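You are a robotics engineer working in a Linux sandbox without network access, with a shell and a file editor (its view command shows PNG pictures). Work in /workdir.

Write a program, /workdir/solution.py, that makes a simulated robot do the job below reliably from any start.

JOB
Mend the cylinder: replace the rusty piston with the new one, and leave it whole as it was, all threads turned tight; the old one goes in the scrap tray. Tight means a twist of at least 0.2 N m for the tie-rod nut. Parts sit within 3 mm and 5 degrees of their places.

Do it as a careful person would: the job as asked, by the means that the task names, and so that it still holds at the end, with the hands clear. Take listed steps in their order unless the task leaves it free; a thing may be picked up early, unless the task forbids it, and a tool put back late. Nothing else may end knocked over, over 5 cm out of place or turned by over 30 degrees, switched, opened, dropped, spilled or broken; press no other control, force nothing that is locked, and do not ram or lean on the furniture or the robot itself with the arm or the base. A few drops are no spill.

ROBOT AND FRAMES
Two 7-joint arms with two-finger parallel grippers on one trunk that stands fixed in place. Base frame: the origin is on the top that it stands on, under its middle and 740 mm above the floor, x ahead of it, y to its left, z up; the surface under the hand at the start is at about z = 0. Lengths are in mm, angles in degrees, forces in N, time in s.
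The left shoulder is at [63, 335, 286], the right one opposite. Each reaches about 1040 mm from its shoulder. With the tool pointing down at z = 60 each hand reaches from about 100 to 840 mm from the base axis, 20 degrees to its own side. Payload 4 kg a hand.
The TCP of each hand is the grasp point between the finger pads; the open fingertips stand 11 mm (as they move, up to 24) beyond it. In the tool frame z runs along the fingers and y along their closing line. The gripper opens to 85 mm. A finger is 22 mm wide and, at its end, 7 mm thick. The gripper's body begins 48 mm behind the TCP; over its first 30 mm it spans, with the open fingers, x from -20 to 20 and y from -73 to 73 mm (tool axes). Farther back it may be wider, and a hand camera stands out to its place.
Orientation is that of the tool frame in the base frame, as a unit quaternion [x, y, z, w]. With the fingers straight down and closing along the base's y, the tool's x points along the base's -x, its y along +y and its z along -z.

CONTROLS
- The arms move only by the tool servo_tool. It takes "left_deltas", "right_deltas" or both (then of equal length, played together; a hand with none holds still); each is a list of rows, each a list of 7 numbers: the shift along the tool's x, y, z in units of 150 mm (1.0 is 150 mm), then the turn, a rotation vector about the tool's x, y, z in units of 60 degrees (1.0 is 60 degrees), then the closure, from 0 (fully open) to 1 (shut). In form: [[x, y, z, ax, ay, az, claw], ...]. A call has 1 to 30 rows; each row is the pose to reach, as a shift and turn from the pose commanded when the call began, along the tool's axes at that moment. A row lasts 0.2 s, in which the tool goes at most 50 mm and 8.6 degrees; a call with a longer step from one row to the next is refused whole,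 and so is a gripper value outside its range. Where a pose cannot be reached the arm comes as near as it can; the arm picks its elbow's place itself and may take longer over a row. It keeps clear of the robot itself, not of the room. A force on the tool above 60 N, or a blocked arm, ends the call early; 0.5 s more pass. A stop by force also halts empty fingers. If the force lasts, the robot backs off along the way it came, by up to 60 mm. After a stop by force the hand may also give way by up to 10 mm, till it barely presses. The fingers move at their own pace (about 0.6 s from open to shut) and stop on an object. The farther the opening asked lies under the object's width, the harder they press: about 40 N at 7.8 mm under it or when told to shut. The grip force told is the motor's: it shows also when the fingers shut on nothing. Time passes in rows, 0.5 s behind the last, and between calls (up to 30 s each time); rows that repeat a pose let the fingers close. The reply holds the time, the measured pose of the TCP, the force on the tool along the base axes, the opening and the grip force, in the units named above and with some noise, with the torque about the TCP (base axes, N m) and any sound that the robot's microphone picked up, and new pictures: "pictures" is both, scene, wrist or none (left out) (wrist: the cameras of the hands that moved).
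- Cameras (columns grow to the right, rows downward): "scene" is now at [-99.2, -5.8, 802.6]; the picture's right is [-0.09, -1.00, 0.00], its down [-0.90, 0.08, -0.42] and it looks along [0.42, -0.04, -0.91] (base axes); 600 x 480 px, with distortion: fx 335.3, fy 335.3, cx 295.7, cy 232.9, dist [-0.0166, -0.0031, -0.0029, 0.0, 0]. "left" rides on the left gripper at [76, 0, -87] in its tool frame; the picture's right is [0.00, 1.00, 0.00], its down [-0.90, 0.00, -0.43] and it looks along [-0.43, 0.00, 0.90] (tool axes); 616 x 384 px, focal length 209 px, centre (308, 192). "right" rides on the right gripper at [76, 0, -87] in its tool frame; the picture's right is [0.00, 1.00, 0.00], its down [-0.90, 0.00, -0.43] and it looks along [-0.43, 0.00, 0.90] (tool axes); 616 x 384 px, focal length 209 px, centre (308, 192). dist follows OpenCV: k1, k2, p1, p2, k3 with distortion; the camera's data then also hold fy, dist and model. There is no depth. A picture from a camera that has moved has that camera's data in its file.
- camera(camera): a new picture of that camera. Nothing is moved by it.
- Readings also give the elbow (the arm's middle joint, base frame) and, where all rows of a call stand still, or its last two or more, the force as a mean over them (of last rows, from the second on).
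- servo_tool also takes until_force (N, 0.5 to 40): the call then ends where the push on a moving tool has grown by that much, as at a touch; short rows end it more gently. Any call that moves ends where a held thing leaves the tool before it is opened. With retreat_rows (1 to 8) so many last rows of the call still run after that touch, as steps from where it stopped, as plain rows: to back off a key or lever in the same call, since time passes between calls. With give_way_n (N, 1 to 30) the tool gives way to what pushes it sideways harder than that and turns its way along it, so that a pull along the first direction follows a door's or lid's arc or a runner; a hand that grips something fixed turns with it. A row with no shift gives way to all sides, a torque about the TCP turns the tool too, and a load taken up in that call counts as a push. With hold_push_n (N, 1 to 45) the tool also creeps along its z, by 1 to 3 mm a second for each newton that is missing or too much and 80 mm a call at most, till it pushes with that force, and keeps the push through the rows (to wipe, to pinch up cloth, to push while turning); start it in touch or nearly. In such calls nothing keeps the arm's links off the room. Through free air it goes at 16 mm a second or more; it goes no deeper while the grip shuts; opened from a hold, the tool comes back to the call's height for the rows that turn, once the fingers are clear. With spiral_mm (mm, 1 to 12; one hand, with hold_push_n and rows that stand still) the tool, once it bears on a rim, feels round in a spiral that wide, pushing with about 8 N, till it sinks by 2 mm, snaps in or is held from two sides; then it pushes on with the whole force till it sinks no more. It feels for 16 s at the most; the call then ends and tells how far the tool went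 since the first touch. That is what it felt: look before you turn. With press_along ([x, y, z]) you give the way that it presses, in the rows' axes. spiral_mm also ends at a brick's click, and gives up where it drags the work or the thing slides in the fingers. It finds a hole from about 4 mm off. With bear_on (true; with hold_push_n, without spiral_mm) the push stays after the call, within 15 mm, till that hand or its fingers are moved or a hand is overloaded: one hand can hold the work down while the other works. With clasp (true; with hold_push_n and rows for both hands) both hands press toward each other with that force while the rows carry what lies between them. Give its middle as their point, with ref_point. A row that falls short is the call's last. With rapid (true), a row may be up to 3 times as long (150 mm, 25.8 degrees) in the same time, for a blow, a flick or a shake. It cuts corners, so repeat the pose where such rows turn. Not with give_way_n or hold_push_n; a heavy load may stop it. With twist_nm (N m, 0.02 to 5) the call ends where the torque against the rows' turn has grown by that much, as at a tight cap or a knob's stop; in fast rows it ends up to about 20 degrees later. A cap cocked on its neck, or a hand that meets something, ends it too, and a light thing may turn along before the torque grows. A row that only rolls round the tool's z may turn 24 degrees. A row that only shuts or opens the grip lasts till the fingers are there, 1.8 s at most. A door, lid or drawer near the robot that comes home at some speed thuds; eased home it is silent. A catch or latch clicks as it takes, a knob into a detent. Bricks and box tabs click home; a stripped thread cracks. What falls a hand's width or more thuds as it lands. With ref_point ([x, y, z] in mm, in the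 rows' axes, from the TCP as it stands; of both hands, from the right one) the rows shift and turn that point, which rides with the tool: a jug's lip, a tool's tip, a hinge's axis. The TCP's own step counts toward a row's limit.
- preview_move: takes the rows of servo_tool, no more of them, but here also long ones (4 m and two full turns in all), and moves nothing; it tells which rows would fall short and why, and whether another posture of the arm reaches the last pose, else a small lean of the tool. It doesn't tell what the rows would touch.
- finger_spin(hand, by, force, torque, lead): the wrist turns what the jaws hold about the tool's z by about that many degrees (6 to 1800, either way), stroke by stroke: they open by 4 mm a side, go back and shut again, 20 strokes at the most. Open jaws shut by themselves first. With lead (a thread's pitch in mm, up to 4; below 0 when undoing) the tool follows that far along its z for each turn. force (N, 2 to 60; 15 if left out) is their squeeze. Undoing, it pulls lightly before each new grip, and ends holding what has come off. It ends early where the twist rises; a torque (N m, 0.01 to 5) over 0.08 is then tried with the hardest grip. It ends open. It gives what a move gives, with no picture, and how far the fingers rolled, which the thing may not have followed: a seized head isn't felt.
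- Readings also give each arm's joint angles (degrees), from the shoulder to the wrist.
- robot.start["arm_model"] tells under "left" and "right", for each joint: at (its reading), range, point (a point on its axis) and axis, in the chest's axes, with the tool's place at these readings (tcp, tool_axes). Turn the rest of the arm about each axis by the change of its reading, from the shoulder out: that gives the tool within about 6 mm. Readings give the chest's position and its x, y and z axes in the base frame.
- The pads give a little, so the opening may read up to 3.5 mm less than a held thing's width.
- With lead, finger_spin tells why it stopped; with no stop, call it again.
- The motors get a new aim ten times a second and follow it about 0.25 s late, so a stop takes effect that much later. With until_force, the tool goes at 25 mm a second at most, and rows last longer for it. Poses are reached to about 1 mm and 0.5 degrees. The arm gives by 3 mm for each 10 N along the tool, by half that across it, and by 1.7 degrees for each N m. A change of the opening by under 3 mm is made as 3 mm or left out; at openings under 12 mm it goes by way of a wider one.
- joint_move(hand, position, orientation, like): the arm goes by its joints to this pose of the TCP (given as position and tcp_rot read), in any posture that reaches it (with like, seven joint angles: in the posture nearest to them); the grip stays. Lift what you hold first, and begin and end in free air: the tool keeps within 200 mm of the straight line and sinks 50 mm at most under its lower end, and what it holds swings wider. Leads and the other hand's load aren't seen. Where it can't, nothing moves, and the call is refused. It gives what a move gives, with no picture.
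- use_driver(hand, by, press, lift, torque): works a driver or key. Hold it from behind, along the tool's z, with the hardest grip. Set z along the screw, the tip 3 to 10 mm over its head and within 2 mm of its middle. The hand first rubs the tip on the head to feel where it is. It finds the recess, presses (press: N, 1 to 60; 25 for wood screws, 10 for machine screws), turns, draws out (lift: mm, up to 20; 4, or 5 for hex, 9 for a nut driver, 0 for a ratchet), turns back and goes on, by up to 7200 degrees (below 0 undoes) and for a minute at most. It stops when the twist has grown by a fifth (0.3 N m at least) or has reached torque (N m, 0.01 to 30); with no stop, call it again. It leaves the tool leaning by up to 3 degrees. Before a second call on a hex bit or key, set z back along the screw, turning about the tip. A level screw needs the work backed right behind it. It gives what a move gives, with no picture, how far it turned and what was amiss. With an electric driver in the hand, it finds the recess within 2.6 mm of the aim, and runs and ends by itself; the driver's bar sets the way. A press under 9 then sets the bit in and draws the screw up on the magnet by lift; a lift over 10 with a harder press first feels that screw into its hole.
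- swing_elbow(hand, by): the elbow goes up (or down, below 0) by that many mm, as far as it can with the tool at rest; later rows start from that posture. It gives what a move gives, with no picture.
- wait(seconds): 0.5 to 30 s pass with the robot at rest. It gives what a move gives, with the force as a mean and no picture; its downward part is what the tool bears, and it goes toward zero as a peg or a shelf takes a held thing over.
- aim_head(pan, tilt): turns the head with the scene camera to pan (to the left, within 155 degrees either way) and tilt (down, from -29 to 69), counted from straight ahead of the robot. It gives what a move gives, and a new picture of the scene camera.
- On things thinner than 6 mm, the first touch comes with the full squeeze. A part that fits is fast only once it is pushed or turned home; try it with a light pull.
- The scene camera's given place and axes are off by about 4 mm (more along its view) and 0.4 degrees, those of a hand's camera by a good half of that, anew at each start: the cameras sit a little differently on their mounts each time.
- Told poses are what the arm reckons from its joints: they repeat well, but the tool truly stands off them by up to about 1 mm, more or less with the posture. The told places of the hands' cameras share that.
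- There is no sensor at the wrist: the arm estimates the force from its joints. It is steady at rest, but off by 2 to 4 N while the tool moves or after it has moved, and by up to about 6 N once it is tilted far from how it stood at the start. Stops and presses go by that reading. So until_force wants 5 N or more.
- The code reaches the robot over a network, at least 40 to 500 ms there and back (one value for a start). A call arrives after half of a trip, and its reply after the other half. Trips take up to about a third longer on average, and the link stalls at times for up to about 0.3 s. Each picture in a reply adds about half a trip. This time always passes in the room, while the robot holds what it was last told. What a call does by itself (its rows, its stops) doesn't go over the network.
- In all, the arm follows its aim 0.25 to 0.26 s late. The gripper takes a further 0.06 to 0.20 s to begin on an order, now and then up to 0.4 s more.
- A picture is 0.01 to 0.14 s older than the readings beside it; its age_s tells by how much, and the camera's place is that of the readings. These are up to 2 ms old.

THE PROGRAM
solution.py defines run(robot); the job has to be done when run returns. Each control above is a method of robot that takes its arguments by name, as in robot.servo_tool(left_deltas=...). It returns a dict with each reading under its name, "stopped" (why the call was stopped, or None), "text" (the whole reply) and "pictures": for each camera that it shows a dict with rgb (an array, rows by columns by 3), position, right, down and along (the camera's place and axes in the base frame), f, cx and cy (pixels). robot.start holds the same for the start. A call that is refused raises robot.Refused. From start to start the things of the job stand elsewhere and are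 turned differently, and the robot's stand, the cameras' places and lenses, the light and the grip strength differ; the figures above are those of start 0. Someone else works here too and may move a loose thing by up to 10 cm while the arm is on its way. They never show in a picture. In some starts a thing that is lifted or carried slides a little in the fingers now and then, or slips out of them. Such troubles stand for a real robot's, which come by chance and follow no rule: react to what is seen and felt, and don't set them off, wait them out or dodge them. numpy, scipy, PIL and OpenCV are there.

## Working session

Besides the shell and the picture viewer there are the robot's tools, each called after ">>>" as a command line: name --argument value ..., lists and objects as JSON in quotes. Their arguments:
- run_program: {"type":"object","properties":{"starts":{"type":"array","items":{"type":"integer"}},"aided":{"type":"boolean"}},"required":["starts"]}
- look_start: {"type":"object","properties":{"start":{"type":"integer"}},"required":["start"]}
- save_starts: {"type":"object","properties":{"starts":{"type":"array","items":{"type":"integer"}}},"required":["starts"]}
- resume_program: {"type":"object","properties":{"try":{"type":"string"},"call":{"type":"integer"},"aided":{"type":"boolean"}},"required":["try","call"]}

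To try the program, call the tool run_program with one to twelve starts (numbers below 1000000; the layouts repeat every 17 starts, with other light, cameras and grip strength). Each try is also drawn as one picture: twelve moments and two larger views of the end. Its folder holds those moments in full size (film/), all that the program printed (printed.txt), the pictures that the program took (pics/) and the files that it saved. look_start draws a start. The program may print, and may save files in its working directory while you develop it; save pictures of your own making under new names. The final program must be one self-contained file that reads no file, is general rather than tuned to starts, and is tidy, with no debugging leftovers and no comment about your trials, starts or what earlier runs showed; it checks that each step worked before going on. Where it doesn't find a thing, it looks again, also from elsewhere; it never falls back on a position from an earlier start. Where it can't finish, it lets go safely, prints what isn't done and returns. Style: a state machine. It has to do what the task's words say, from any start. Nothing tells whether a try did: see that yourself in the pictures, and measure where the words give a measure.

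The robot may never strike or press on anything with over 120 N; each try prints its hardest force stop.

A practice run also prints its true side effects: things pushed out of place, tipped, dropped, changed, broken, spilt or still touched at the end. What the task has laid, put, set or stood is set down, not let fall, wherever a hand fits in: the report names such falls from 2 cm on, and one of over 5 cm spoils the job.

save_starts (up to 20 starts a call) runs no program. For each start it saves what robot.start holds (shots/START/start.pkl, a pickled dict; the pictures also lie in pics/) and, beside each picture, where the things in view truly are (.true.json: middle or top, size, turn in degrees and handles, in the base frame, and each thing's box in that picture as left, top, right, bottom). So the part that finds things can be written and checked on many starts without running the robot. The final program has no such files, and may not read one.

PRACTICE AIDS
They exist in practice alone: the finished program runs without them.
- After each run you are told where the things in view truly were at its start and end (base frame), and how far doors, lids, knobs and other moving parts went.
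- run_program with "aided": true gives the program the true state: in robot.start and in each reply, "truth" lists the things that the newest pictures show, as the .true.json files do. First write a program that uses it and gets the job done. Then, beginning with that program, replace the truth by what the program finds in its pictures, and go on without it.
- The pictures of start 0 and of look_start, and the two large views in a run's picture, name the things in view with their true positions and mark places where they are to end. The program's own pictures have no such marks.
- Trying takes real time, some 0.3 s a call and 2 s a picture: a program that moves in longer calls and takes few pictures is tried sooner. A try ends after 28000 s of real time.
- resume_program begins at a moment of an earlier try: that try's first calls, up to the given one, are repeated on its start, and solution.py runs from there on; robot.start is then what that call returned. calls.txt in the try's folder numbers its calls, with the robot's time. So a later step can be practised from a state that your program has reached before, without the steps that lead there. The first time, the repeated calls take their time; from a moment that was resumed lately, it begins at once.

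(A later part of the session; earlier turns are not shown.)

```bash
cd /workdir; cat dev/src/b_see.py
```

```text
# ---------------------------------------------------------------- pictures

def contrast(a, b):
    return (a - b) / (a + b + 8)


def redness(rgb):
    r, g, b = np.moveaxis(rgb, -1, 0)
    return (contrast(r, g) > .2) & (contrast(r, g) > 1.5 * contrast(g, b))


def yellowness(rgb):
    r, g, b = np.moveaxis(rgb, -1, 0)
    return (contrast(g, b) > .31) & (abs(contrast(r, g) - .06) < .055)


def balanced(rgb):
    """The picture with its colour cast taken out: its greyish parts become grey."""
    logs = np.log(cv2.blur(rgb, (5, 5))[::4, ::4].reshape(-1, 3) + 1)
    tints = logs - logs.mean(1, keepdims=True)
    lit = (logs.mean(1) > np.log(70)) & (logs.max(1) < np.log(240))
    cast = np.zeros(3, np.float32)
    for tolerance in (.4, .2, .12):
        greyish = lit & (np.ptp(tints - cast, axis=1) < tolerance)
        if greyish.sum() > 200:
            cast = np.median(tints[greyish], 0)
    return rgb * np.exp(-cast)


class View:
    """A picture with its camera's geometry, and the hand that hides a part of it."""

    def __init__(self, picture, mount=(0.,) * 6, pose=None, opening=0.):
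        self.picture, self.pose, self.opening = picture, pose, opening
        self.rgb = balanced(np.asarray(picture['rgb'], np.float32))
        self.focal = np.array([picture['f'], picture.get('fy', picture['f'])], float)
        self.middle = np.array([picture['cx'], picture['cy']], float) - .5
        self.dist = picture['dist'] if 'dist' in picture else [0.] * 5
        self.remounted(mount)

    def remounted(self, mount):
        """Shifts and turns the camera from its told place, in its own axes."""
        axes = np.array([self.picture[key] for key in ('right', 'down', 'along')], float).T
        self.origin = np.array(self.picture['position'], float) + axes @ mount[:3]
        self.axes = axes @ Rotation.from_rotvec(mount[3:], degrees=True).as_matrix()
        return self

    def project(self, points):
        c = (np.asarray(points, float) - self.origin) @ self.axes
        depth = np.maximum(c[..., 2], 1e-3)
        x, y = np.clip(c[..., 0] / depth, -2, 2), np.clip(c[..., 1] / depth, -2, 2)
        k1, k2, p1, p2, k3 = self.dist
        rr = x * x + y * y
        gain = 1 + rr * (k1 + rr * (k2 + rr * k3))
        return np.stack([x * gain + 2 * p1 * x * y + p2 * (rr + 2 * x * x),
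                         y * gain + p1 * (rr + 2 * y * y) + 2 * p2 * x * y], -1) * self.focal + self.middle

    def pixel_size(self, point):
        return max(float((np.asarray(point) - self.origin) @ self.axes[:, 2]), 50.) / self.focal[0]

    def sample(self, points):
        """The colours at a two-dimensional array of points, and which of them can be seen."""
        uv = self.project(points).astype(np.float32)
        inside = ((uv > 0) & (uv < np.array(self.rgb.shape[1::-1]) - 1)).all(-1)
        colours = cv2.remap(self.rgb, uv[..., 0], uv[..., 1], cv2.INTER_CUBIC, borderMode=cv2.BORDER_REPLICATE)
        return np.maximum(colours, 1.), inside & ~self.behind_fingers(points)

    def behind_fingers(self, points):
        if self.pose is None:
            return np.zeros(points.shape[:-1], bool)
        tcp, axes = self.pose.tcp, self.pose.axes
        eye, ends = (self.origin - tcp) @ axes, (points - tcp) @ axes
        share = (eye[0] - 11) / np.maximum(eye[0] - ends[..., 0], 1e-3)
        _, y, z = np.moveaxis(eye + share[..., None] * (ends - eye), -1, 0)
        return (share < 1) & (z < 26) & ((abs(y) > self.opening / 2) | (z < -35))


class Plan:
    """A picture redrawn as seen from above on the level z."""

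    def __init__(self, view, centre, z, half, pitch=None):
        self.pitch = pitch or .8 * view.pixel_size(at(centre, z))
        self.xy = np.stack(self.grid(half), -1) + np.asarray(centre)[:2]
        self.rgb, self.seen = view.sample(at(self.xy, z))
        self.grey = self.rgb.mean(-1)
        smooth = cv2.GaussianBlur(np.log(self.rgb + 12), (0, 0), .7)
        self.slopes = np.gradient(smooth, axis=0), np.gradient(smooth, axis=1)

    def grid(self, half):
        count = int(half / self.pitch) + 2
        steps = np.arange(-count, count + 1) * self.pitch
        return np.meshgrid(steps, steps, indexing='ij')

    def mean(self, image, outer, inner=-1.):
        """The mean of an image over a disc or an annulus round each point."""
        r = np.hypot(*self.grid(outer))
        kernel = ((r <= outer) & (r > inner)).astype(np.float32)
        return cv2.filter2D(image.astype(np.float32), -1, kernel / kernel.sum())

    def plain(self):
        gx, gy = self.slopes
        return self.seen & (np.hypot(gx.mean(-1), gy.mean(-1)) < .035)

    def circle(self, radius):
        """How much of a circle's edge, from -1 to 1, lies round each point."""
        gx, gy = self.slopes
        xx, yy, xy = (gx * gx).mean(-1), (gy * gy).mean(-1), (gx * gy).mean(-1)
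        weight = self.seen / (xx + yy + .025 ** 2)
        x, y = self.grid(radius)
        ring = np.exp(-((np.hypot(x, y) - radius) / self.pitch) ** 2)
        turn = 2 * np.arctan2(y, x)
        return (cv2.filter2D((xx - yy) * weight, -1, ring * np.cos(turn) / ring.sum())
                + cv2.filter2D(2 * xy * weight, -1, ring * np.sin(turn) / ring.sum()))

    def peaks(self, score, least, apart, most):
        score, found = np.where(self.seen, score, -9.), []
        while len(found) < most and score.max() >= least:
            best = np.unravel_index(score.argmax(), score.shape)
            found.append((float(score[best]), self.xy[best]))
            score[span(self.xy, self.xy[best]) < apart] = -9.
        return found

    def best_square(self, score):
        """The place and turn at which the tie rods' pattern scores best, by its weaker two corners."""
        best = (-1., None, None)
        for turn in np.arange(0, 90, 1.5):
            shifted = [ndimage.shift(score, -c / self.pitch, order=1) for c in corners((0, 0), turn)]
            fit = np.sort(shifted, 0)[:2].mean(0)
            where = np.unravel_index(fit.argmax(), fit.shape)
            if fit[where] > best[0]:
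                best = (float(fit[where]), self.xy[where], float(turn))
        return best


DARK, LIGHT, NOT_RED = np.full(3, 1 / 3), np.full(3, -1 / 3), np.array([1., -1., 0.])


def fit_circle(view, centre, radius, inside=None, reach=1.5):
    """Fits a level circle to the edges near it; inside weighs the colours by how they rise outward.
    Gives the centre, the radius and the share of the circle that was found."""
    centre, size, rays = np.array(centre, float), radius, unit(np.arange(0, 360, 7.5))
    pixel = view.pixel_size(centre)
    for width in (reach + pixel, 1.5 * pixel, 1.2 * pixel):
        radii = size + np.arange(-width - pixel, width + pixel, pixel / 6)
        colours, seen = view.sample(at(centre[:2] + rays[:, None] * radii[:, None], centre[2]))
        slope = 6 * ndimage.gaussian_filter1d(colours, 3, axis=1, order=1)
        slope = np.sqrt((slope ** 2).mean(-1)) if inside is None else slope @ inside
        best = (slope * np.exp(-.5 * ((radii - size) / width) ** 2)).argmax(1)
        best = np.where(abs(np.arange(len(radii)) - best[:, None]) <= 4, slope, -np.inf).argmax(1)
        sharp = seen.all(1) & (slope[np.arange(len(rays)), best] > 3) & (best > 1) & (best < len(radii) - 2)
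        if sharp.sum() < 10:
            return centre, size, 0.
        terms, edges = np.c_[rays, np.ones(len(rays))][sharp], radii[best][sharp] - radius
        step = np.array([0, 0, size - radius])
        for scale in (4, 2, 1, .5, .35, .35):
            weighted = terms.T / (1 + ((terms @ step - edges) / (scale * pixel)) ** 2) ** 2
            step = np.linalg.solve(weighted @ terms + np.diag([.01, .01, .5]), weighted @ edges)
        centre[:2] += step[:2]
        size = radius + step[2]
    return centre, size, float((abs(terms @ step - edges) < .5 * pixel).sum() / len(rays))


# ---------------------------------------------------------------- finding things

def bench_plan(view, z, pitch=3.):
    return Plan(view, (230, 0), z, 600, pitch)


def within_reach(xy):
    return (xy[..., 0] > -60) & (xy[..., 0] < 520) & (abs(xy[..., 1]) < 560)


def cylinder_guesses(view):
    """Red patches of the head's size that do not lie on white paper, the likeliest first."""
    plan = bench_plan(view, HEAD.seat + PLATE_Z)
    red = redness(plan.rgb) & plan.seen
    paper = plan.grey > 1.45 * np.median(plan.grey[within_reach(plan.xy) & plan.plain()])
    score = plan.mean(red, 45) - 2 * plan.mean(red, 110, 70) - plan.mean(paper, 100, 60)
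    return [xy for _, xy in plan.peaks(score * within_reach(plan.xy), .1, 80, 3)]


def piston_guesses(views):
    """Pale discs on a plain ground, the likeliest first."""
    found = []
    for view in views:
        plan = bench_plan(view, DISC_Z, 2.5)
        pale = np.clip(3 * plan.mean(plan.rgb.min(-1), 26) / plan.mean(plan.grey, 62, 44) - 2, 0, 1)
        score = plan.circle(DISC) * pale * np.sqrt(plan.mean(plan.plain(), 62, 44).clip(0))
        found += plan.peaks(score * within_reach(plan.xy), .3, 30, 3)
    return [xy for _, xy in sorted(found, key=lambda f: -f[0])]


def bare_bench(view, near):
    """A plan of the bench and the mask of where nothing stands on it."""
    plan = bench_plan(view, 0)
    known = plan.plain() & (span(plan.xy, near) < 200) & ~yellowness(plan.rgb)
    ratio = np.log(plan.rgb / np.median(plan.rgb[known], 0))
    alike = plan.plain() & (abs(ratio.mean(-1)) < .33) & (np.ptp(ratio, axis=-1) < .2)
    alike = ndimage.binary_opening(ndimage.median_filter(alike, 3), iterations=3)
    labels, _ = ndimage.label(alike)
    return plan, np.isin(labels, labels[alike & known])


def tray_outline(view):
    """The corners of what shows of the yellow tray, or None."""
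    plan = bench_plan(view, TRAY_RIM)
    yellow = ndimage.binary_opening(yellowness(plan.rgb) & plan.seen & within_reach(plan.xy), iterations=2)
    labels, count = ndimage.label(ndimage.binary_dilation(yellow, iterations=3))
    areas = ndimage.sum(yellow, labels, np.arange(1, count + 1)) * plan.pitch ** 2
    if count == 0 or areas.max() < 9000:
        return None
    return cv2.boxPoints(cv2.minAreaRect(plan.xy[yellow & (labels == areas.argmax() + 1)].astype(np.float32)))


def depth_inside(box, xy):
    """How far points lie inside a rectangle with these corners; below 0 outside it."""
    sides = np.diff(box[:3], axis=0)
    lengths = np.linalg.norm(sides, axis=1)
    inside = lengths / 2 - abs((xy[..., :2] - box.mean(0)) @ sides.T / lengths)
    return inside.min(-1).clip(0) - np.linalg.norm(inside.clip(None, 0), axis=-1)


def nut_score(plan):
    pale = plan.rgb.min(-1)
    bore = contrast(plan.mean(pale, 10.5, 6), plan.mean(pale, 3))
    grey = plan.mean(pale, 10.5, 6) > .6 * plan.mean(plan.rgb.max(-1), 10.5, 6)
    return grey * np.clip(3 * bore, 0, 1) * (plan.circle(NUT_BORE) + plan.circle(NUT_RIM)) / 2


def sight_nuts(view, near, foot, reach):
    """The places of the upright nuts whose feet are on this level."""
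    plan, found = Plan(view, near, foot + NUT.height, reach + 15), []
    for _, rough in plan.peaks(nut_score(plan), .4, 20, 6):
        bore, _, bore_share = fit_circle(view, at(rough, foot + NUT.height), NUT_BORE, DARK)
        rim, size, rim_share = fit_circle(view, bore, NUT_RIM)
        if bore_share > .55 and rim_share > .4 and abs(size - NUT_RIM) < .9 and span(rim, bore) < 1.2:
            found.append(bore[:2])
    return found


def sight_pistons(view, near, foot, reach, rusty):
    """The places of the upright pistons of this colour whose feet are on this level."""
    plan, found = Plan(view, near, foot + DISC_Z, reach + 35), []
    for _, rough in plan.peaks(plan.circle(DISC), .4, 8, 4):
        centre, size, share = fit_circle(view, at(rough, foot + DISC_Z), DISC, None if rusty else LIGHT, 2.)
        r, _, b = np.median(plan.rgb[span(plan.xy, centre) < 25], 0)
        if share > .55 and abs(size - DISC) < 1.2 and (contrast(r, b) > .1) == rusty:
            found.append((share, centre[:2]))
    return [xy for _, xy in sorted(found, key=lambda f: -f[0])][:1]


def port_bearing(views, centre, turn, foot):
    """The side of the head on which the blue collar of its port shows, or None."""
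    sides, blue = turn + 90. * np.arange(4), np.zeros(4)
    out, across = np.meshgrid(np.arange(45, 61), np.arange(-11, 12))
    for view in views:
        for k, side in enumerate(sides):
            xy = centre[:2] + out[..., None] * unit(side) + across[..., None] * unit(side + 90)
            colours, seen = view.sample(at(xy, foot + 12))
            blue[k] += np.sort((contrast(colours[..., 2], colours[..., 0]) * seen).ravel())[-12:].mean()
    second, first = np.sort(blue)[-2:] / len(views)
    return float(wrap(sides[blue.argmax()])) if first > .07 and first > 1.6 * second else None


def sight_head(view, near, foot, reach):
    """The place of the head, right way up with its foot on this level, and its port's bearing; or None."""
    z = foot + PLATE_Z
    plan = Plan(view, near, z, reach + 45, 2.)
    for _, rough in plan.peaks(plan.mean(redness(plan.rgb) & plan.seen, 45), .35, 70, 3):
        close = Plan(view, rough, z, 70, 1.)
        red = (close.rgb[..., 0] - close.rgb[..., 1]).clip(0)
        hollow = contrast(close.mean(red, 9, 6), close.mean(red, 3)).clip(0, 1)
        _, centre, turn = close.best_square(hollow * close.circle(HOLE).clip(0))
        fits = [fit_circle(view, at(c, z), HOLE, NOT_RED, 2.) for c in corners(centre, turn)]
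        holes, model = np.array([f[0][:2] for f in fits]), corners((0, 0), turn)
        centre = holes.mean(0)
        x, y = (holes - centre).T
        turn += np.degrees((model[:, 0] * y - model[:, 1] * x).sum() / (model ** 2).sum())
        gland, _, share = fit_circle(view, at(centre, foot + HEAD.height), GLAND)
        port = port_bearing([view], centre, turn, foot)
        if (min(f[2] for f in fits) > .4 and span(holes, corners(centre, turn)).max() < 1.2
                and share > .5 and span(gland, centre) < 1.5 and port is not None):
            return centre, port
    return None


def sight_hold(view, kind):
    """How far the marks on a held part show from where they belong, along and across the hand; or None."""
    marks = {NUT: [((0, 0), NUT.height, NUT_BORE, DARK)],
             PISTON: [((0, 0), DISC_Z, DISC, None)],
             HEAD: [((ROD_SPACING / 2, side * ROD_SPACING / 2), PLATE_Z, HOLE, NOT_RED) for side in (-1, 1)]}
    pose, offsets = view.pose, []
    for mark, height, radius, inside in marks[kind]:
        place = pose.point + at(turned(mark, pose.heading), height - kind.grip)
        centre, size, share = fit_circle(view, place, radius, inside, 3.)
        if share < .22 or abs(size - radius) > 1.5:
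            return None
        offsets.append(turned(centre - place, -pose.heading))
    return np.array(offsets)


def sight_tie_nuts(view, near):
    """The cylinder's place and turn by the four nuts on it, or None."""
    plan = Plan(view, near, NUT.seat + NUT.height, 90)
    score, centre, turn = plan.best_square(nut_score(plan))
    return (centre, turn) if score > .35 else None


def calibrate(views, centre, turn):
    """The hand camera's true mount and the cylinder's place, from the nuts as seen from several sides.
    Gives the mount, the centre, the turn and the misfit in pixels."""
    top, sightings = NUT.seat + NUT.height, []
    for view in views:
        plan = Plan(view, centre, top, 70)
        score = plan.circle(NUT_BORE).clip(0) + plan.circle(NUT_RIM).clip(0)
        score = sum(ndimage.shift(score, -c / plan.pitch, order=1) for c in corners((0, 0), turn))
        for _, middle in plan.peaks(score * (span(plan.xy, centre) < 9), 1., 1, 1):
            for index, rough in enumerate(corners(middle, turn)):
                bore, size, share = fit_circle(view, at(rough, top), NUT_BORE, DARK)
                if share > .6 and abs(size - NUT_BORE) < .8:
                    sightings.append((view, index, view.project(bore)))
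    if len(sightings) < 9:
        raise Hindered('the nuts are not seen well enough')

    def misfit(x):
        nuts = at(corners(x[6:8], x[8]), top)
        errors = [view.remounted(x[:6]).project(nuts[index]) - pixel for view, index, pixel in sightings]
        return np.r_[np.concatenate(errors) / .15, x[:3] / 2.5, x[3:6] / .25]

    fit = least_squares(misfit, np.r_[np.zeros(6), centre, turn], loss='soft_l1', f_scale=2.)
    return fit.x[:6], fit.x[6:8], float(fit.x[8]), .15 * float(np.sqrt(np.mean(fit.fun[:-6] ** 2)))
```

```bash
cd /workdir; cat dev/src/b_lie.py; cat dev/src/z_dev.py
```

```text
# ---------------------------------------------------------------- things that have fallen

EPS, PRIOR, ODD = .035, .15, .004


def attitude(lean, side):
    """The axis of a part whose top leans by an angle toward a bearing."""
    lean = np.radians(lean)
    return at(np.sin(lean)[..., None] * unit(side), np.cos(lean))


def lean_of(axis):
    return np.degrees(np.arccos(np.clip(axis[..., 2], -1, 1)))


def resting(kind, floors, axes):
    """The middles of a part that rests in these attitudes with its lowest point as high as these points."""
    lifts = [radius * span(axes, (0, 0)) - (height - kind.height / 2) * axes[..., 2]
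             for low, high, radius in kind.drums for height in (low, high)]
    return at(floors, floors[..., 2] + np.maximum(np.max(lifts, 0), kind.height / 2 * axes[..., 2]))


@cache
def edge_marks(kind):
    """Short strokes along the edges of a part as seen from its +y side: places and runs."""
    rings = [(height, radius) for low, high, radius in kind.drums for height in (low, high)]
    rings += [(height, kind.bore) for height in (kind.drums[0][0], kind.height) if kind.bore]
    rays, places, runs = unit(np.arange(11, 360, 22.5)), [], []
    for height, radius in rings:
        places += list(at(radius * rays, height))
        runs += list(at(radius * np.pi / 8 * rays[:, ::-1] * (-1, 1), 0))
    for low, high, radius in kind.drums:
        for share in (.1, .3, .5, .7, .9):
            places += [(side * radius, 0, low + share * (high - low)) for side in (-1, 1)]
            runs += [(0, 0, (high - low) / 5)] * 2
    return np.array(places), np.array(runs)


class Edges:
    """The edges in a picture, for matching with a part in any attitude."""

    def __init__(self, view, blur):
        self.view = view
        gy, gx = np.gradient(cv2.GaussianBlur(np.log(view.rgb + 12), (0, 0), .6), axis=(0, 1))
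        xx, yy, xy = (gx * gx).mean(-1), (gy * gy).mean(-1), (gx * gy).mean(-1)
        field = np.dstack([yy - xx, -2 * xy, xx + yy]) / (xx + yy + EPS ** 2)[..., None]
        self.field = cv2.GaussianBlur(field, (0, 0), blur)

    def likeness(self, kind, middles, axes):
        """How much of a part's edges, up to 1, shows for each of these places and attitudes."""
        view, (places, runs) = self.view, edge_marks(kind)
        sight = view.origin - middles
        across = np.cross(axes, sight)
        across /= np.linalg.norm(across, axis=1, keepdims=True) + 1e-9
        frames = np.stack([across, np.cross(across, axes), axes], 1)
        _, out, up = np.einsum('nij,nj->in', frames, sight)[..., None] + 1e-6
        shows, (x, y, z) = True, places.T
        for low, high, radius in kind.drums:
            half = np.sqrt(((radius - .3) ** 2 - x ** 2).clip(0))
            ends = np.sort([(low - z) / up, (high - z) / up], 0)
            enters = np.maximum(np.maximum((-half - y) / out, ends[0]), 1e-3)
            shows = shows & (enters >= np.minimum((half - y) / out, ends[1]))
        points = middles[:, None] + (places - (0, 0, kind.height / 2)) @ frames
        uv = view.project(points)
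        du, dv = np.moveaxis(view.project(points + runs @ frames) - uv, -1, 0)
        length = np.hypot(du, dv) + 1e-6
        field = cv2.remap(self.field, uv.astype(np.float32), None, cv2.INTER_LINEAR)
        match = (field[..., 0] * (du * du - dv * dv) + field[..., 1] * 2 * du * dv) / length
        match, length = match * shows * ~view.behind_fingers(points), length * shows
        overall = match.sum(1) / length.sum(1)
        shares = [(match[:, group].sum(1) + PRIOR * match.sum(1)) / (length[:, group].sum(1) + PRIOR * length.sum(1))
                  for group in (runs[:, 2] > 0, runs[:, 2] == 0)]
        return (overall + np.min(shares, 0)) / 2


def refine(edges, kind, floor, axis, levels):
    """The best match near a guess, over several pictures: its likeness, the point below it and its axis."""
    random, best = np.random.default_rng(0), np.r_[floor, axis]
    scatter = np.diag(np.r_[[1 + kind.height / 40] * 2, np.ptp(levels) / 4, .12, .12, .06] ** 2)
    for _ in range(7):
        tries = np.r_[[best], random.multivariate_normal(best, scatter, 150)]
        tries[:, 2] = tries[:, 2].clip(*levels)
        tries[:, 3:] /= np.linalg.norm(tries[:, 3:], axis=1, keepdims=True)
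        middles = resting(kind, tries[:, :3], tries[:, 3:])
        scores = np.mean([e.likeness(kind, middles, tries[:, 3:]) for e in edges], 0)
        scores -= ODD * abs(lean_of(tries[:, 3:])[:, None] - kind.leans).min(1).clip(0, 15)
        best, scatter = tries[scores.argmax()], .7 * np.cov(tries[np.argsort(scores)[-15:]].T) + .3 * scatter
    return float(scores.max()), best[:3], best[3:]


def attitudes(kind):
    sides = np.arange(0, 360, 600 / kind.height if kind is PISTON else 20)
    return [attitude(lean, side) for lean in kind.leans for side in (sides if lean % 180 else [0.])]


def fallen_guesses(view, kind, xy, level):
    """Places among xy and attitudes in which a part may be resting on a level, the likeliest first."""
    edges, size = Edges(view, 1.), int(kind.width / view.pixel_size(at(xy.mean(0), level)))
    busy = cv2.blur(edges.field[..., 2], (size, size))
    uv = view.project(at(xy, level + kind.width / 2))[None].astype(np.float32)
    floors, found, kept = at(xy[cv2.remap(busy, uv, None, cv2.INTER_NEAREST)[0] > .2], level), [], []
    for axis in attitudes(kind) if len(floors) else []:
        axes = np.tile(axis, (len(floors), 1))
        scores = edges.likeness(kind, resting(kind, floors, axes), axes)
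        found += [(scores[k], floors[k], axis) for k in np.argsort(scores)[-30:]]
    for _, floor, axis in sorted(found, key=lambda f: -f[0]):
        if len(kept) < 12 and all(span(floor, f) > kind.height / 5 or axis @ a < .8 for f, a in kept):
            kept.append((floor, axis))
    return kept


# ---------------------------------------------------------------- development only
import json as _json, traceback as _tb
np.set_printoptions(precision=2, suppress=True, linewidth=250)
_log = open('log.txt', 'w', buffering=1)
_print = print


def note(*a):
    _print('#', *[round(float(x), 2) if isinstance(x, float) else str(x).replace('\n', '') for x in a], file=_log)


def print(*a):
    note('PRINT', *a)
    _print(*a)


class _Proxy:
    def __init__(s, robot):
        s.r, s.start, s.Refused, s.n, s.hand, s.truth = robot, robot.start, robot.Refused, 0, 'left', open('truth.jsonl', 'w', buffering=1)

    def __getattr__(s, name):
        def call(**kw):
            s.n += 1
            s.hand = kw.get('hand') or next((k[:-7] for k in kw if k.endswith('_deltas')), s.hand)
            if kw.get('camera') in ('left', 'right'): s.hand = kw['camera']
            rows = kw.get(s.hand + '_deltas')
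            args = ' '.join(f'{k}={v}' for k, v in kw.items() if not k.endswith('_deltas') and k not in ('position', 'orientation', 'like', 'hand'))
            if rows: args += f' n={len(rows)} o={85 * (1 - rows[-1][6]):.0f}'
            try:
                r = getattr(s.r, name)(**kw)
            except s.Refused as e:
                _print(s.n, name, args, 'REFUSED', e, file=_log); raise
            h = s.hand
            extra = ' | '.join(l for l in r['text'].split('\n') if not l.startswith(('time_s', 'left_', 'right_', 'chest', 'head pan', h + ' joints allow', 'stopped')))
            if name == 'preview_move':
                _print(s.n, 'preview', h[0], args, ('SHORT ' + extra[:150]) if 'would fall short' in r['text'] else 'ok', file=_log)
            elif name == 'camera' or h + '_position' not in r:
                _print(s.n, name, args, file=_log)
            else:
                A = Rotation.from_quat(r[h + '_tcp_rot']).as_matrix()
                p = np.array(r[h + '_position']) + PINCH * A[:, 2]
                e = Rotation.from_matrix(A @ FLIP).as_euler('ZXY', degrees=True)
                _print(s.n, f"t{r['time_s']}", name[:5], h[0], args, 'p %.1f %.1f %.1f h%.1f t%.1f c%.1f' % (*p, e[0], -e[2], e[1]), 'F', *r[h + '_ft_force'], 'Mz', r[h + '_moment'][2],
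                       'w', r[h + '_grip_width'], r[h + '_grip_force'], 'q', *[int(q) for q in r[h + '_joint angles']], (r['stopped'] or '')[:40], extra[:200], file=_log)
            if r.get('pictures'):
                T = [t for t in r.get('truth', []) if any(k in t['name'] for k in ('nut', 'head', 'piston', 'tray'))]
                _print(_json.dumps(dict(n=s.n, cam=list(r['pictures']), truth=T)), file=s.truth)
                if T: _print('  T', '; '.join('%s %s y%s t%s' % (t['name'].replace('tie-rod ', '').replace('cylinder ', '').replace(' piston', ''), ','.join('%g' % x for x in t.get('centre', t.get('top'))), t.get('yaw'), t.get('tilt')) for t in T), file=_log)
            return r
        return call


_run, _look = run, Arm.look


def _logged_look(self):
    view = _look(self)
    _print(_json.dumps(dict(n=self.robot.n, pose=self.pose.values.tolist(), width=self.width, mount=list(self.mount), position=list(view.picture['position']))), file=self.robot.truth)
    return view


Arm.look = _logged_look


def run(robot):
    try:
        _run(_Proxy(robot))
    except Exception:
        note(_tb.format_exc().replace('\n', ' || '))
        _print(_tb.format_exc()[-600:])


def _yaws(job):
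    r = job.robot.camera(camera=job.arm.name)
    out = []
    for nut in job.nuts:
        T = [t for t in r.get('truth', []) if 'nut' in t['name'] and span(t['centre'], nut.rod) < 5]
        out.append(T[0].get('yaw') if T else None)
    return out


_inspect, _fit_nut = Job.inspect, Job.fit_nut


def _fit_nut_logged(self):
    _fit_nut(self)
    if min(n.tightened for n in self.nuts) >= 1 and len({n.tightened for n in self.nuts}) == 1 and 'truth' in self.robot.start:
        self.look_from(self.centre, TRAVEL + 20)
        note('yaws', *_yaws(self))


def _inspect_checked(self):
    if 'truth' in self.robot.start and not getattr(self, 'spun', False):
        self.spun = True
        arm = self.arm
        for nut in self.nuts:
            if nut.tilt == 0:
                self.lower_round(nut, nut.grasp((nut.high + nut.low) / 2, 0), NUT.width + 9)
                r = self.robot.finger_spin(hand=arm.name, by=60, force=40, torque=.25)
                arm.read(r); arm.aim, arm.opening = arm.pose, NUT.width + 9
                arm.grip(NUT.width + 9)
                arm.slide(TRAVEL)
        self.look_from(self.centre, TRAVEL + 20)
        note('spun', *_yaws(self))
    _inspect(self)


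Job.inspect, Job.fit_nut = _inspect_checked, _fit_nut_logged
```

```bash
cd /workdir; cat dev/src/c_arm.py
```

```text
# ---------------------------------------------------------------- the arms

FLIP = np.diag([1., -1., -1.])


@dataclass(frozen=True)
class Pose:
    """Where the pads pinch, the bearing on which the hand's camera stands out, the hand's lean about
    its closing line (the camera rises with it) and that line's cant off the level."""
    point: np.ndarray
    heading: float
    tilt: float = 0.
    cant: float = 0.

    @property
    def axes(self):
        return Rotation.from_euler('ZXY', [self.heading, self.cant, -self.tilt], degrees=True).as_matrix() @ FLIP

    @property
    def tcp(self):
        return self.point - PINCH * self.axes[:, 2]

    @property
    def z(self):
        return float(self.point[2])

    @property
    def values(self):
        return np.r_[self.point, self.heading, self.tilt, self.cant]

    def on_level(self, z):
        return replace(self, point=at(self.point, z))

    def raised(self, by):
        return self.on_level(self.z + by)

    def towards(self, other, share):
        values = self.values + share * (other.values - self.values)
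        return Pose(values[:3], *values[3:])

    def hand_balls(self, opening):
        """Centres and radii of balls that hold the fingers, the camera and the wrist."""
        half = opening / 2
        balls = [(76, 0, -95, 25), (51, 0, -120, 46), (0, 0, -92, 56), *[(0, 0, -z, 48) for z in range(140, 330, 45)]]
        for side in (-1, 1):
            balls += [(0, side * (half + 2), 13, 11), (0, side * (half + 5), -12, 14),
                      (0, side * (half / 2 + 27), -45, 22)]
        balls = np.array(balls, float)
        return self.tcp + balls[:, :3] @ self.axes.T, balls[:, 3]

    def gaps(self, opening, columns):
        """The distances from the hand to upright columns of (place, radius, top)."""
        centres, radii = self.hand_balls(opening)
        return np.array([(np.hypot((span(centres, xy) - radius).clip(0), (centres[:, 2] - top).clip(0)) - radii).min()
                         for xy, radius, top in columns])


def line(start, end, step=35., turn=7.5):
    """Poses at even steps from start, which is left out, to end."""
    change = end.values - start.values
    count = int(max(1, np.ceil(np.linalg.norm(change[:3]) / step), np.ceil(np.linalg.norm(change[3:]) / turn)))
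    return [start.towards(end, k / count) for k in range(1, count + 1)]


class Arm:
    """One arm. pose is where it is measured to be, aim where it was last told to be."""

    def __init__(self, robot, name):
        self.robot, self.name = robot, name
        self.side = 1 if name == 'left' else -1
        self.base = np.array(robot.start['arm_model'][name]['point'][0][:2], float)
        other = self.base * (1, -1)
        self.body = [(self.base, 60., 310.), (other, 60., 310.), (other, 42., 700.), *MAST]
        self.mount, self.glare, self.load = np.zeros(6), 0., None
        self.read(robot.start)
        self.aim, self.opening = self.pose, min(self.width, 85.)
        self.camera = (robot.start['pictures'][name]['position'] - self.pose.tcp) @ self.pose.axes

    def read(self, reply):
        axes = Rotation.from_quat(reply[self.name + '_tcp_rot']).as_matrix()
        point = np.array(reply[self.name + '_position'], float) + PINCH * axes[:, 2]
        heading, cant, lean = Rotation.from_matrix(axes @ FLIP).as_euler('ZXY', degrees=True)
        self.joints = reply[self.name + '_joint angles']
        expected = self.azimuth(point) - self.side * self.joints[6]
        self.pose = Pose(point, expected + wrap(heading - expected), -lean, cant)
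        self.width = reply[self.name + '_grip_width']

    def azimuth(self, point):
        return bearing(np.asarray(point)[:2] - self.base)

    def rolled(self, point, roll=0., tilt=0.):
        """The pose at a point with the wrist so far from the middle of its range."""
        return Pose(np.array(point, float), self.azimuth(point) + roll, tilt)

    def roll_of(self, pose):
        return pose.heading - self.azimuth(pose.point)

    def shoulder_to_wrist(self, pose):
        return pose.point - WRIST * pose.axes[:, 2] - at(self.base, SHOULDER_Z)

    def reaches(self, pose, opening=45.):
        return (254 < np.linalg.norm(self.shoulder_to_wrist(pose)) < 720
                and pose.gaps(opening, self.body).min() > LEEWAY)

    def reaches_down(self, pose, top, opening):
        """Whether the hand can come straight down to a pose from a level."""
        return abs(self.roll_of(pose)) <= 185 and all(self.reaches(pose.on_level(z), opening)
                                                      for z in np.linspace(pose.z, top, 3))

    def skirted(self, pose, opening, leeway=LEEWAY):
        """The pose, moved sideways until the hand is clear of the rest of the robot."""
        for _ in range(8):
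            gaps = pose.gaps(opening, self.body)
            if gaps.min() > leeway - .5:
                break
            away = unit(bearing(pose.point[:2] - self.body[gaps.argmin()][0]))
            pose = replace(pose, point=pose.point + at(away * (leeway - gaps.min()), 0))
        return pose

    def arc(self, start, end, opening, step, turn):
        """Poses from start to end on a way that swings round the arm's base and skirts the robot."""
        def polar(pose):
            return np.array([span(pose.point, self.base), self.azimuth(pose.point), *pose.values[2:]])

        a, b = polar(start), polar(end)
        out, swing, rise = (b - a)[:3]
        length = np.linalg.norm([out, np.radians(swing) * max(a[0], b[0]), rise])
        count = int(max(1, np.ceil(length / step), np.ceil(np.linalg.norm((b - a)[3:]) / turn)))
        poses = [Pose(at(self.base + radius * unit(azimuth), z), *angles)
                 for radius, azimuth, z, *angles in np.linspace(a, b, count + 1)[1:-1]]
        if span(start.point, end.point) > 20 or abs(b[3] - a[3]) > 20:
            poses = [self.skirted(pose, opening) for pose in poses]
        return [pose for before, after in zip([start] + poses, poses + [end])
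                for pose in line(before, after, 1.3 * step, 1.01 * turn)]

    def rows(self, origin, steps):
        tcp, axes, rows, before = origin.tcp, origin.axes, [], np.zeros(3)
        for pose, opening in steps:
            turn = Rotation.from_matrix(axes.T @ pose.axes).as_rotvec(degrees=True)
            other_way = turn * (1 - 360 / max(np.linalg.norm(turn), 1e-6))
            before = turn = min(turn, other_way, key=lambda t: np.linalg.norm(t - before))
            rows.append(np.r_[(pose.tcp - tcp) @ axes / 150, turn / 60, np.clip(1 - opening / 85, 0, 1)].tolist())
        return rows

    def can(self, goals, opening):
        """Whether the robot expects to get through these poses."""
        poses = [self.pose]
        for goal in goals:
            poses += self.arc(poses[-1], goal, opening, 160, 40)
        try:
            reply = self.robot.preview_move(
                **{self.name + '_deltas': self.rows(self.pose, [(pose, opening) for pose in poses[1:]])})
        except self.robot.Refused:
            return False
        return 'would fall short' not in reply['text']

    def play(self, steps, **options):
        """Runs steps of (pose, opening) on from the aim. Gives whether a touch or a twist stopped it."""
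        for first in range(0, len(steps), 30):
            batch = steps[first:first + 30]
            reply = self.robot.servo_tool(**{self.name + '_deltas': self.rows(self.aim, batch)}, **options)
            self.read(reply)
            self.aim, self.opening = batch[-1]
            stopped, short = reply['stopped'], 'out of reach' in reply['text']
            if stopped or short:
                self.aim = self.pose
            if 'left the tool' in (stopped or '') or (self.load and self.width < self.load - 6):
                self.load = None
                raise Dropped('the part has slipped out of the fingers')
            if short or (stopped and not options):
                raise Hindered(stopped or 'the arm falls short')
            if stopped:
                return True
        return False

    def move(self, *goals, opening=None):
        """Goes through free air from where the hand is, by way of each goal."""
        self.aim = self.pose
        poses, opening = [self.pose], opening or self.opening
        for goal in goals:
            if np.abs(goal.values - poses[-1].values).max() > 1 or goal is goals[-1]:
                poses += self.arc(poses[-1], goal, opening, 35, 7.5) + [goal] * (goal is not goals[-1])
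        self.play([(pose, opening) for pose in poses[1:]])
        if np.linalg.norm(self.pose.point - goals[-1].point) > 15:
            raise Hindered('the hand did not arrive')

    def way(self, goal, level):
        """Up to a level, across, and down to the goal."""
        return [self.pose.on_level(max(level, self.pose.z)), goal.on_level(max(level, goal.z)), goal]

    def settle(self, goal, within=.6):
        """Trims the aim until the hand is measured to be at the goal."""
        for _ in range(6):
            error = np.abs(self.pose.values - goal.values)
            if np.linalg.norm(error[:2]) < within and error[2] < 1.5 and error[3:].max() < .5:
                break
            self.aim = goal.towards(self.pose, 1. if error.max() > 1.5 else .5)
            self.play([(pose, self.opening) for pose in line(self.aim, goal)])
        self.aim = goal

    def slide(self, z, step=20., **options):
        """Goes straight up or down to a level, keeping the trim."""
        return self.play([(pose, self.opening) for pose in line(self.aim, self.aim.on_level(z), step)], **options)

    def rise(self, z):
        """Goes up to a level, giving the rest of the robot more room if that is in the way."""
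        try:
            self.slide(max(z, self.aim.z))
        except Hindered:
            aside = self.skirted(self.pose, self.width, 2 * LEEWAY)
            self.move(aside, aside.on_level(max(z, aside.z)))

    def feel(self, z, step=2., force=7.):
        """Goes straight to a level, unless the hand meets something first. Gives whether it did."""
        return self.slide(z, step, until_force=force)

    def grip(self, opening):
        self.load = None
        self.play([(self.aim, opening)] * 2)

    def look(self):
        picture = self.robot.camera(camera=self.name)['pictures'][self.name]
        return View(dict(picture, position=self.pose.tcp + self.pose.axes @ self.camera),
                    self.mount, self.pose, self.width)

    def straighten(self):
        """Brings the elbow back over the line from the shoulder to the wrist, with the hand high up."""
        pose, reach = self.pose, self.shoulder_to_wrist(self.pose)
        far = min(np.linalg.norm(reach), UPPER_ARM + FOREARM - 1)
        elbow = 180 - np.degrees(np.arccos((UPPER_ARM ** 2 + FOREARM ** 2 - far ** 2) / (2 * UPPER_ARM * FOREARM)))
        shoulder = (90 - bearing([np.hypot(*reach[:2]), reach[2]])
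                    - np.degrees(np.arccos((UPPER_ARM ** 2 + far ** 2 - FOREARM ** 2) / (2 * UPPER_ARM * far))))
        like = [-self.side * bearing(reach), shoulder, 0, elbow, 0, 180 - shoulder - elbow,
                -self.side * self.roll_of(pose)]
        try:
            self.read(self.robot.joint_move(
                hand=self.name, position=[float(x) for x in pose.tcp], like=[float(x) for x in like],
                orientation=[float(x) for x in Rotation.from_matrix(pose.axes).as_quat()]))
        except self.robot.Refused:
            pass
        self.aim = self.pose

    def park(self):
        """Goes up and out to its own side, from where its camera overlooks the bench."""
        self.move(*self.way(Pose(np.array([280., 540. * self.side, 390.]), 0.), 300), opening=85)
        self.straighten()
```

```bash
cd /workdir; sed -n 1,300p dev/src/d_job.py
```

```text
# ---------------------------------------------------------------- the bench and the parts

class Place(Enum):
    CYLINDER = auto()
    BENCH = auto()
    TRAY = auto()
    HAND = auto()
    LOST = auto()


@dataclass(eq=False)
class Part:
    name: str
    kind: Kind
    place: Place
    xy: np.ndarray              # where it is, or was last
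    foot: float
    port: float = 0.            # the bearing of the head's port
    spot: np.ndarray = None     # the room kept for it on the bench
    regrasps: int = 0


@dataclass(eq=False)
class Nut(Part):
    rod: np.ndarray = None
    tilt: float = 0.            # of the hand that turns it, between the headings low and high
    low: float = None
    high: float = None
    undone: float = 0.          # how far it is turned off its seat
    tightened: int = 0          # how often it has been found tight since it went back on

    def grasp(self, heading, undone):
        rise = np.clip(undone, 0, THREAD + 100) / 360 * PITCH
        return Pose(at(self.rod, NUT.seat + NUT.grip + rise), heading, self.tilt)


class Survey:
    """What a picture shows of the bench: where it is bare, and where unknown things stand."""

    def __init__(self, view, near, columns, tray):
        self.eye, (self.plan, bare) = view.origin, bare_bench(view, near)
        known = bare | (depth_inside(self.behind(at(tray, TRAY_RIM / 2)), self.plan.xy) > -30)
        for xy, radius, top in columns:
            for z in np.linspace(0, top, 5):
                known |= span(self.plan.xy, self.behind(at(xy, z))) < radius + 20
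        self.room_map, self.gap_map = (self.plan.pitch * ndimage.distance_transform_edt(m) for m in (bare, known))

    def behind(self, points):
        """The places on the bench that points hide from the camera."""
        z = np.minimum(points[..., 2:], .7 * self.eye[2])
        return self.eye[:2] + (points[..., :2] - self.eye[:2]) * self.eye[2] / (self.eye[2] - z)

    def lookup(self, image, xy):
        cells = (xy[:, :2] - self.plan.xy[0, 0]) / self.plan.pitch
        return ndimage.map_coordinates(image, cells.T, order=0)

    def room(self, xy):
        """The distances from points to the edge of the bare bench."""
        return self.lookup(self.room_map, xy)

    def gap(self, points):
        """How near points can be to unknown things, which stand on the bench and hide what is behind them."""
        z = points[:, 2]
        slant = np.cos(np.arctan2(span(points, self.eye), self.eye[2] - z)).clip(0)
        return np.max([self.lookup(self.gap_map, points), z - TALLEST,
                       self.lookup(self.gap_map, self.behind(points)) * slant * (1 - z / self.eye[2])], 0)


# ---------------------------------------------------------------- the job

class State(Enum):
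    SURVEY = auto()
    MEASURE = auto()
    REMOVE_NUT = auto()
    REMOVE_HEAD = auto()
    SCRAP_PISTON = auto()
    FIT_PISTON = auto()
    FIT_HEAD = auto()
    FIT_NUT = auto()
    INSPECT = auto()
    SEARCH = auto()
    DONE = auto()


class Job:
    def __init__(self, robot):
        self.robot = robot
        self.arms = [Arm(robot, name) for name in ('left', 'right')]
        self.arm = self.main = None         # the arm that is at work, and the one that does the fitting
        self.centre = self.turn = self.port = self.tray = None
        self.nuts, self.head, self.old, self.new = [], None, None, None
        self.guesses, self.overviews, self.surveys, self.held, self.askew = [], [], [], None, 0.
        self.inspected, self.failures = False, 0

    @property
    def parts(self):
        return [part for part in (*self.nuts, self.head, self.old, self.new) if part]

    # ------------------------------------------------------------ planning

    def columns(self, skip=None):
        """The known things, as upright columns of (place, radius, top)."""
        columns = [(self.centre, 62., 130.), (self.centre, 90., 15.)]
        for part in self.parts:
            if part is not skip and part.place in (Place.BENCH, Place.TRAY):
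                columns.append((part.xy, part.kind.radius + 10, part.foot + part.kind.height))
            elif part is not skip and part.spot is not None:
                columns.append((part.spot, part.kind.radius + 10, part.kind.height))
        return columns

    def headroom(self, pose, opening, part):
        """The least gap between the hand and the things round the part that it handles."""
        centres, radii = pose.hand_balls(opening)
        columns = [c for c in self.columns(part) if c[0] is not self.centre or span(c[0], pose.point) > 50]
        unknown = np.max([survey.gap(centres) for survey in self.surveys], 0)
        rim = np.hypot(depth_inside(self.tray, centres), (centres[:, 2] - TRAY_RIM).clip(0))
        return min([(np.minimum(unknown, rim) - radii).min(), *pose.gaps(opening, columns)])

    def reachable(self, poses, part):
        """Those of the poses to which the arm can bring its hand down, the handiest first."""
        arm, opening = self.arm, part.kind.width + 20

        def cost(pose):
            return (2 * abs(pose.tilt) + .15 * abs(arm.roll_of(pose))
                    + 3 * max(0., 20 - self.headroom(pose, opening, part)))

        top = CARRY + part.kind.grip
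        for pose in sorted((p for p in poses if arm.reaches_down(p, top, opening)), key=cost):
            if arm.can(arm.way(pose, top), opening):
                yield pose

    def poses_at(self, xy, z, tilts=TILTS):
        return [self.arm.rolled(at(xy, z), roll, tilt) for tilt in tilts for roll in ROLLS]

    def grasps(self, part):
        z = part.foot + part.kind.grip
        if part.kind is HEAD:
            return [Pose(at(part.xy, z), part.port + 90 * k, tilt) for tilt in TILTS for k in range(-6, 7)]
        return self.poses_at(part.xy, z)

    def plan(self, part, puts, picks=None):
        """A grasp of the part, and a pose among those that puts gives for that grasp."""
        for pick in self.reachable(picks or self.grasps(part), part):
            for put in puts(pick):
                return pick, put
        raise OutOfReach(f'the {part.name} is out of reach')

    def bench_puts(self, part, tilt):
        """Poses that put a part on the bare bench, as near to the cylinder as there is room."""
        kind, xy = part.kind, patch(self.centre, 420, 12)
        room = np.min([np.max([survey.room(xy) for survey in self.surveys], 0), -depth_inside(self.tray, xy),
                       *[span(xy, c) - radius for c, radius, _ in self.columns(part)]], 0) - kind.radius
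        cramped = sum((220 - span(xy, post)).clip(0) for post, _, _ in self.main.body[1:]) / 2
        cost = (span(xy, self.centre) + 6 * (35 - room).clip(0) + cramped
                + 2 * (abs(span(xy, self.main.base) - 440) - 140).clip(0))
        if part.spot is not None:
            cost -= 100 * (span(xy, part.spot) < 1)
        cost[(room < 10) | ~within_reach(xy)] = np.inf
        while np.isfinite(cost.min()):
            spot = xy[cost.argmin()]
            poses = [pose for pose in self.poses_at(spot, kind.grip, [tilt])[:5]
                     if self.headroom(pose, kind.width + 20, part) > 10]
            cost[span(xy, spot) < (30 if poses else 1)] = np.inf
            yield from self.reachable(poses, part)

    def tray_puts(self, tilt):
        """Poses that stand the old piston in the tray, as near to its middle as the arm gets."""
        xy = patch(self.tray.mean(0), 100, 10)
        inside = depth_inside(self.tray, xy) > PISTON.radius + 25
        cost = np.where(inside, span(xy, self.tray.mean(0)), np.inf)
        while np.isfinite(cost.min()):
            spot = xy[cost.argmin()]
            cost[span(xy, spot) < 20] = np.inf
            yield from self.reachable(self.poses_at(spot, TRAY_FLOOR + PISTON.grip, [tilt])[:5], self.old)

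    def plan_strokes(self, nut):
        """Finds the most upright hand and the widest swing of the wrist with which a nut can be turned."""
        arm, point = self.arm, at(nut.rod, NUT.seat + NUT.grip)
        swings = [(tilt, middle - half, middle + half) for tilt in TILTS for half in (110, 80, 60, 40)
                  for middle in (0, -35, 35, -70, 70, -105, 105, -135, 135) if abs(middle) + half <= 185]
        for tilt, low, high in sorted(swings, key=lambda s: abs(s[0]) - (s[2] - s[1]) / 8):
            poses = [arm.rolled(point, roll, tilt) for roll in np.linspace(low, high, 12)]
            if (all(arm.reaches_down(pose, TRAVEL, NUT.width + 9) for pose in poses)
                    and arm.can(arm.way(poses[0], TRAVEL) + poses[1:], NUT.width + 9)):
                nut.tilt, nut.low, nut.high = tilt, arm.azimuth(point) + low, arm.azimuth(point) + high
                return
        raise Hindered('a nut is out of reach')

    # ------------------------------------------------------------ looking

    def use(self, arm):
        if self.arm not in (arm, None):
            self.arm.park()
        self.arm = arm

    def look_from(self, xy, z, rolls=ROLLS):
        """A picture from above a place, or None if the hand can't get there."""
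        arm = self.arm
        for pose in [arm.rolled(at(xy, z), roll, tilt) for tilt in TILTS for roll in rolls]:
            way = arm.way(pose, TRAVEL)
            if arm.reaches(pose, WIDE) and arm.can(way, WIDE):
                arm.move(*way, opening=WIDE)
                return arm.look()
        return None

    def sight(self, part, view, near, foot, reach):
        """The part's place and its port's bearing, if it shows upright on this level near a place."""
        if part.kind is HEAD:
            return sight_head(view, near, foot, reach)
        if part.kind is PISTON:
            found = sight_pistons(view, near, foot, reach, rusty=part is self.old)
        else:
            others = [nut.xy for nut in self.nuts if nut is not part and nut.place is not Place.LOST]
            found = [xy for xy in sight_nuts(view, near, foot, reach) if all(span(xy, o) > 15 for o in others)]
        return (min(found, key=lambda xy: span(xy, near)), 0.) if found else None

    def follow(self, part):
        """Looks at a part that should be under the hand. Gives how far from there it is."""
        seen = self.sight(part, self.arm.look(), part.xy, part.foot, 110)
        if seen is None:
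            part.place = Place.LOST
            raise Hindered(f'the {part.name} is not where it was')
        moved = span(seen[0], part.xy) + abs(wrap(seen[1] - part.port))
        part.xy, part.port = seen[0], part.port + wrap(seen[1] - part.port)
        return moved

    # ------------------------------------------------------------ handling

    def lower_round(self, part, pose, opening):
        """Brings the open fingers down round a part."""
        arm = self.arm
        over = pose.on_level(part.foot + part.kind.height + 25)
        if span(arm.pose.point, pose.point) > 20 or abs(arm.pose.heading - pose.heading) > 20:
            arm.move(*arm.way(over, TRAVEL), opening=opening)
        arm.settle(over)
        if arm.feel(pose.z, 5, 9):
            raise Hindered(f'the fingers met something on the way to the {part.name}')

    def close_on(self, part):
        arm = self.arm
        arm.grip(part.kind.width - 10)
        if not -4.5 < arm.width - part.kind.width < 3:
            raise Hindered(f'the fingers missed the {part.name}')

    def take(self, part):
        self.arm.load, self.held, part.place = self.arm.width, part, Place.HAND

    def lift(self, part, free):
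        """Draws the gripped part up gently until its foot is free, and then to the level for carrying."""
        arm, kind = self.arm, part.kind
        self.take(part)
        if arm.feel(free + kind.grip, 5, 20):
            raise Hindered(f'the {part.name} is stuck')
        arm.slide(CARRY + kind.grip)

    def fetch(self, part, puts, picks=None):
        """Picks a loose part up, following it if it is moved. Gives the pose at which to put it."""
        arm, kind = self.arm, part.kind
        top, opening = part.foot + kind.height, kind.width + 20
        for _ in range(6):
            pick, put = self.plan(part, puts, picks and picks())
            askew = pick.heading - part.port
            arm.move(*arm.way(pick.on_level(top + 90), TRAVEL), opening=opening)
            if self.follow(part) > 12:
                continue
            arm.move(Pose(at(part.xy, top + 30), part.port + askew, pick.tilt))
            if self.follow(part) > 3:
                continue
            self.lower_round(part, Pose(at(part.xy, pick.z), part.port + askew, pick.tilt), opening)
            self.close_on(part)
            self.lift(part, part.foot + 15)
            return put
        raise Hindered(f'the {part.name} does not keep still')

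    def carry_to(self, pose):
        self.arm.move(pose.on_level(CARRY + self.held.kind.grip))

    def bring_over(self, pose):
        """Carries the held part over its place and checks how it sits. Gives the pose that suits that."""
        part = self.held
        self.carry_to(pose)
        offsets = sight_hold(self.arm.look(), part.kind)
        note('hold', offsets)
        if offsets is not None and abs(offsets).max() < 2:
            askew = np.degrees((offsets[0, 0] - offsets[-1, 0]) / ROD_SPACING)
            return Pose(pose.point - at(offsets[:, 0].mean() / 2 * unit(pose.heading), 0), pose.heading - askew, pose.tilt)
        part.regrasps += 1
        if part.regrasps % 3:
            raise Hindered(f'the {part.name} has slid in the fingers')
        return pose

    def let_go(self, place, foot):
        arm, part = self.arm, self.held
        arm.grip(part.kind.width + 10)
        self.held, part.place, part.xy, part.foot = None, place, arm.pose.point[:2], foot
        arm.slide(foot + part.kind.height + 25)

    def put_down(self, pose, place=Place.BENCH):
        """Stands the held part on the bench or in the tray."""
```

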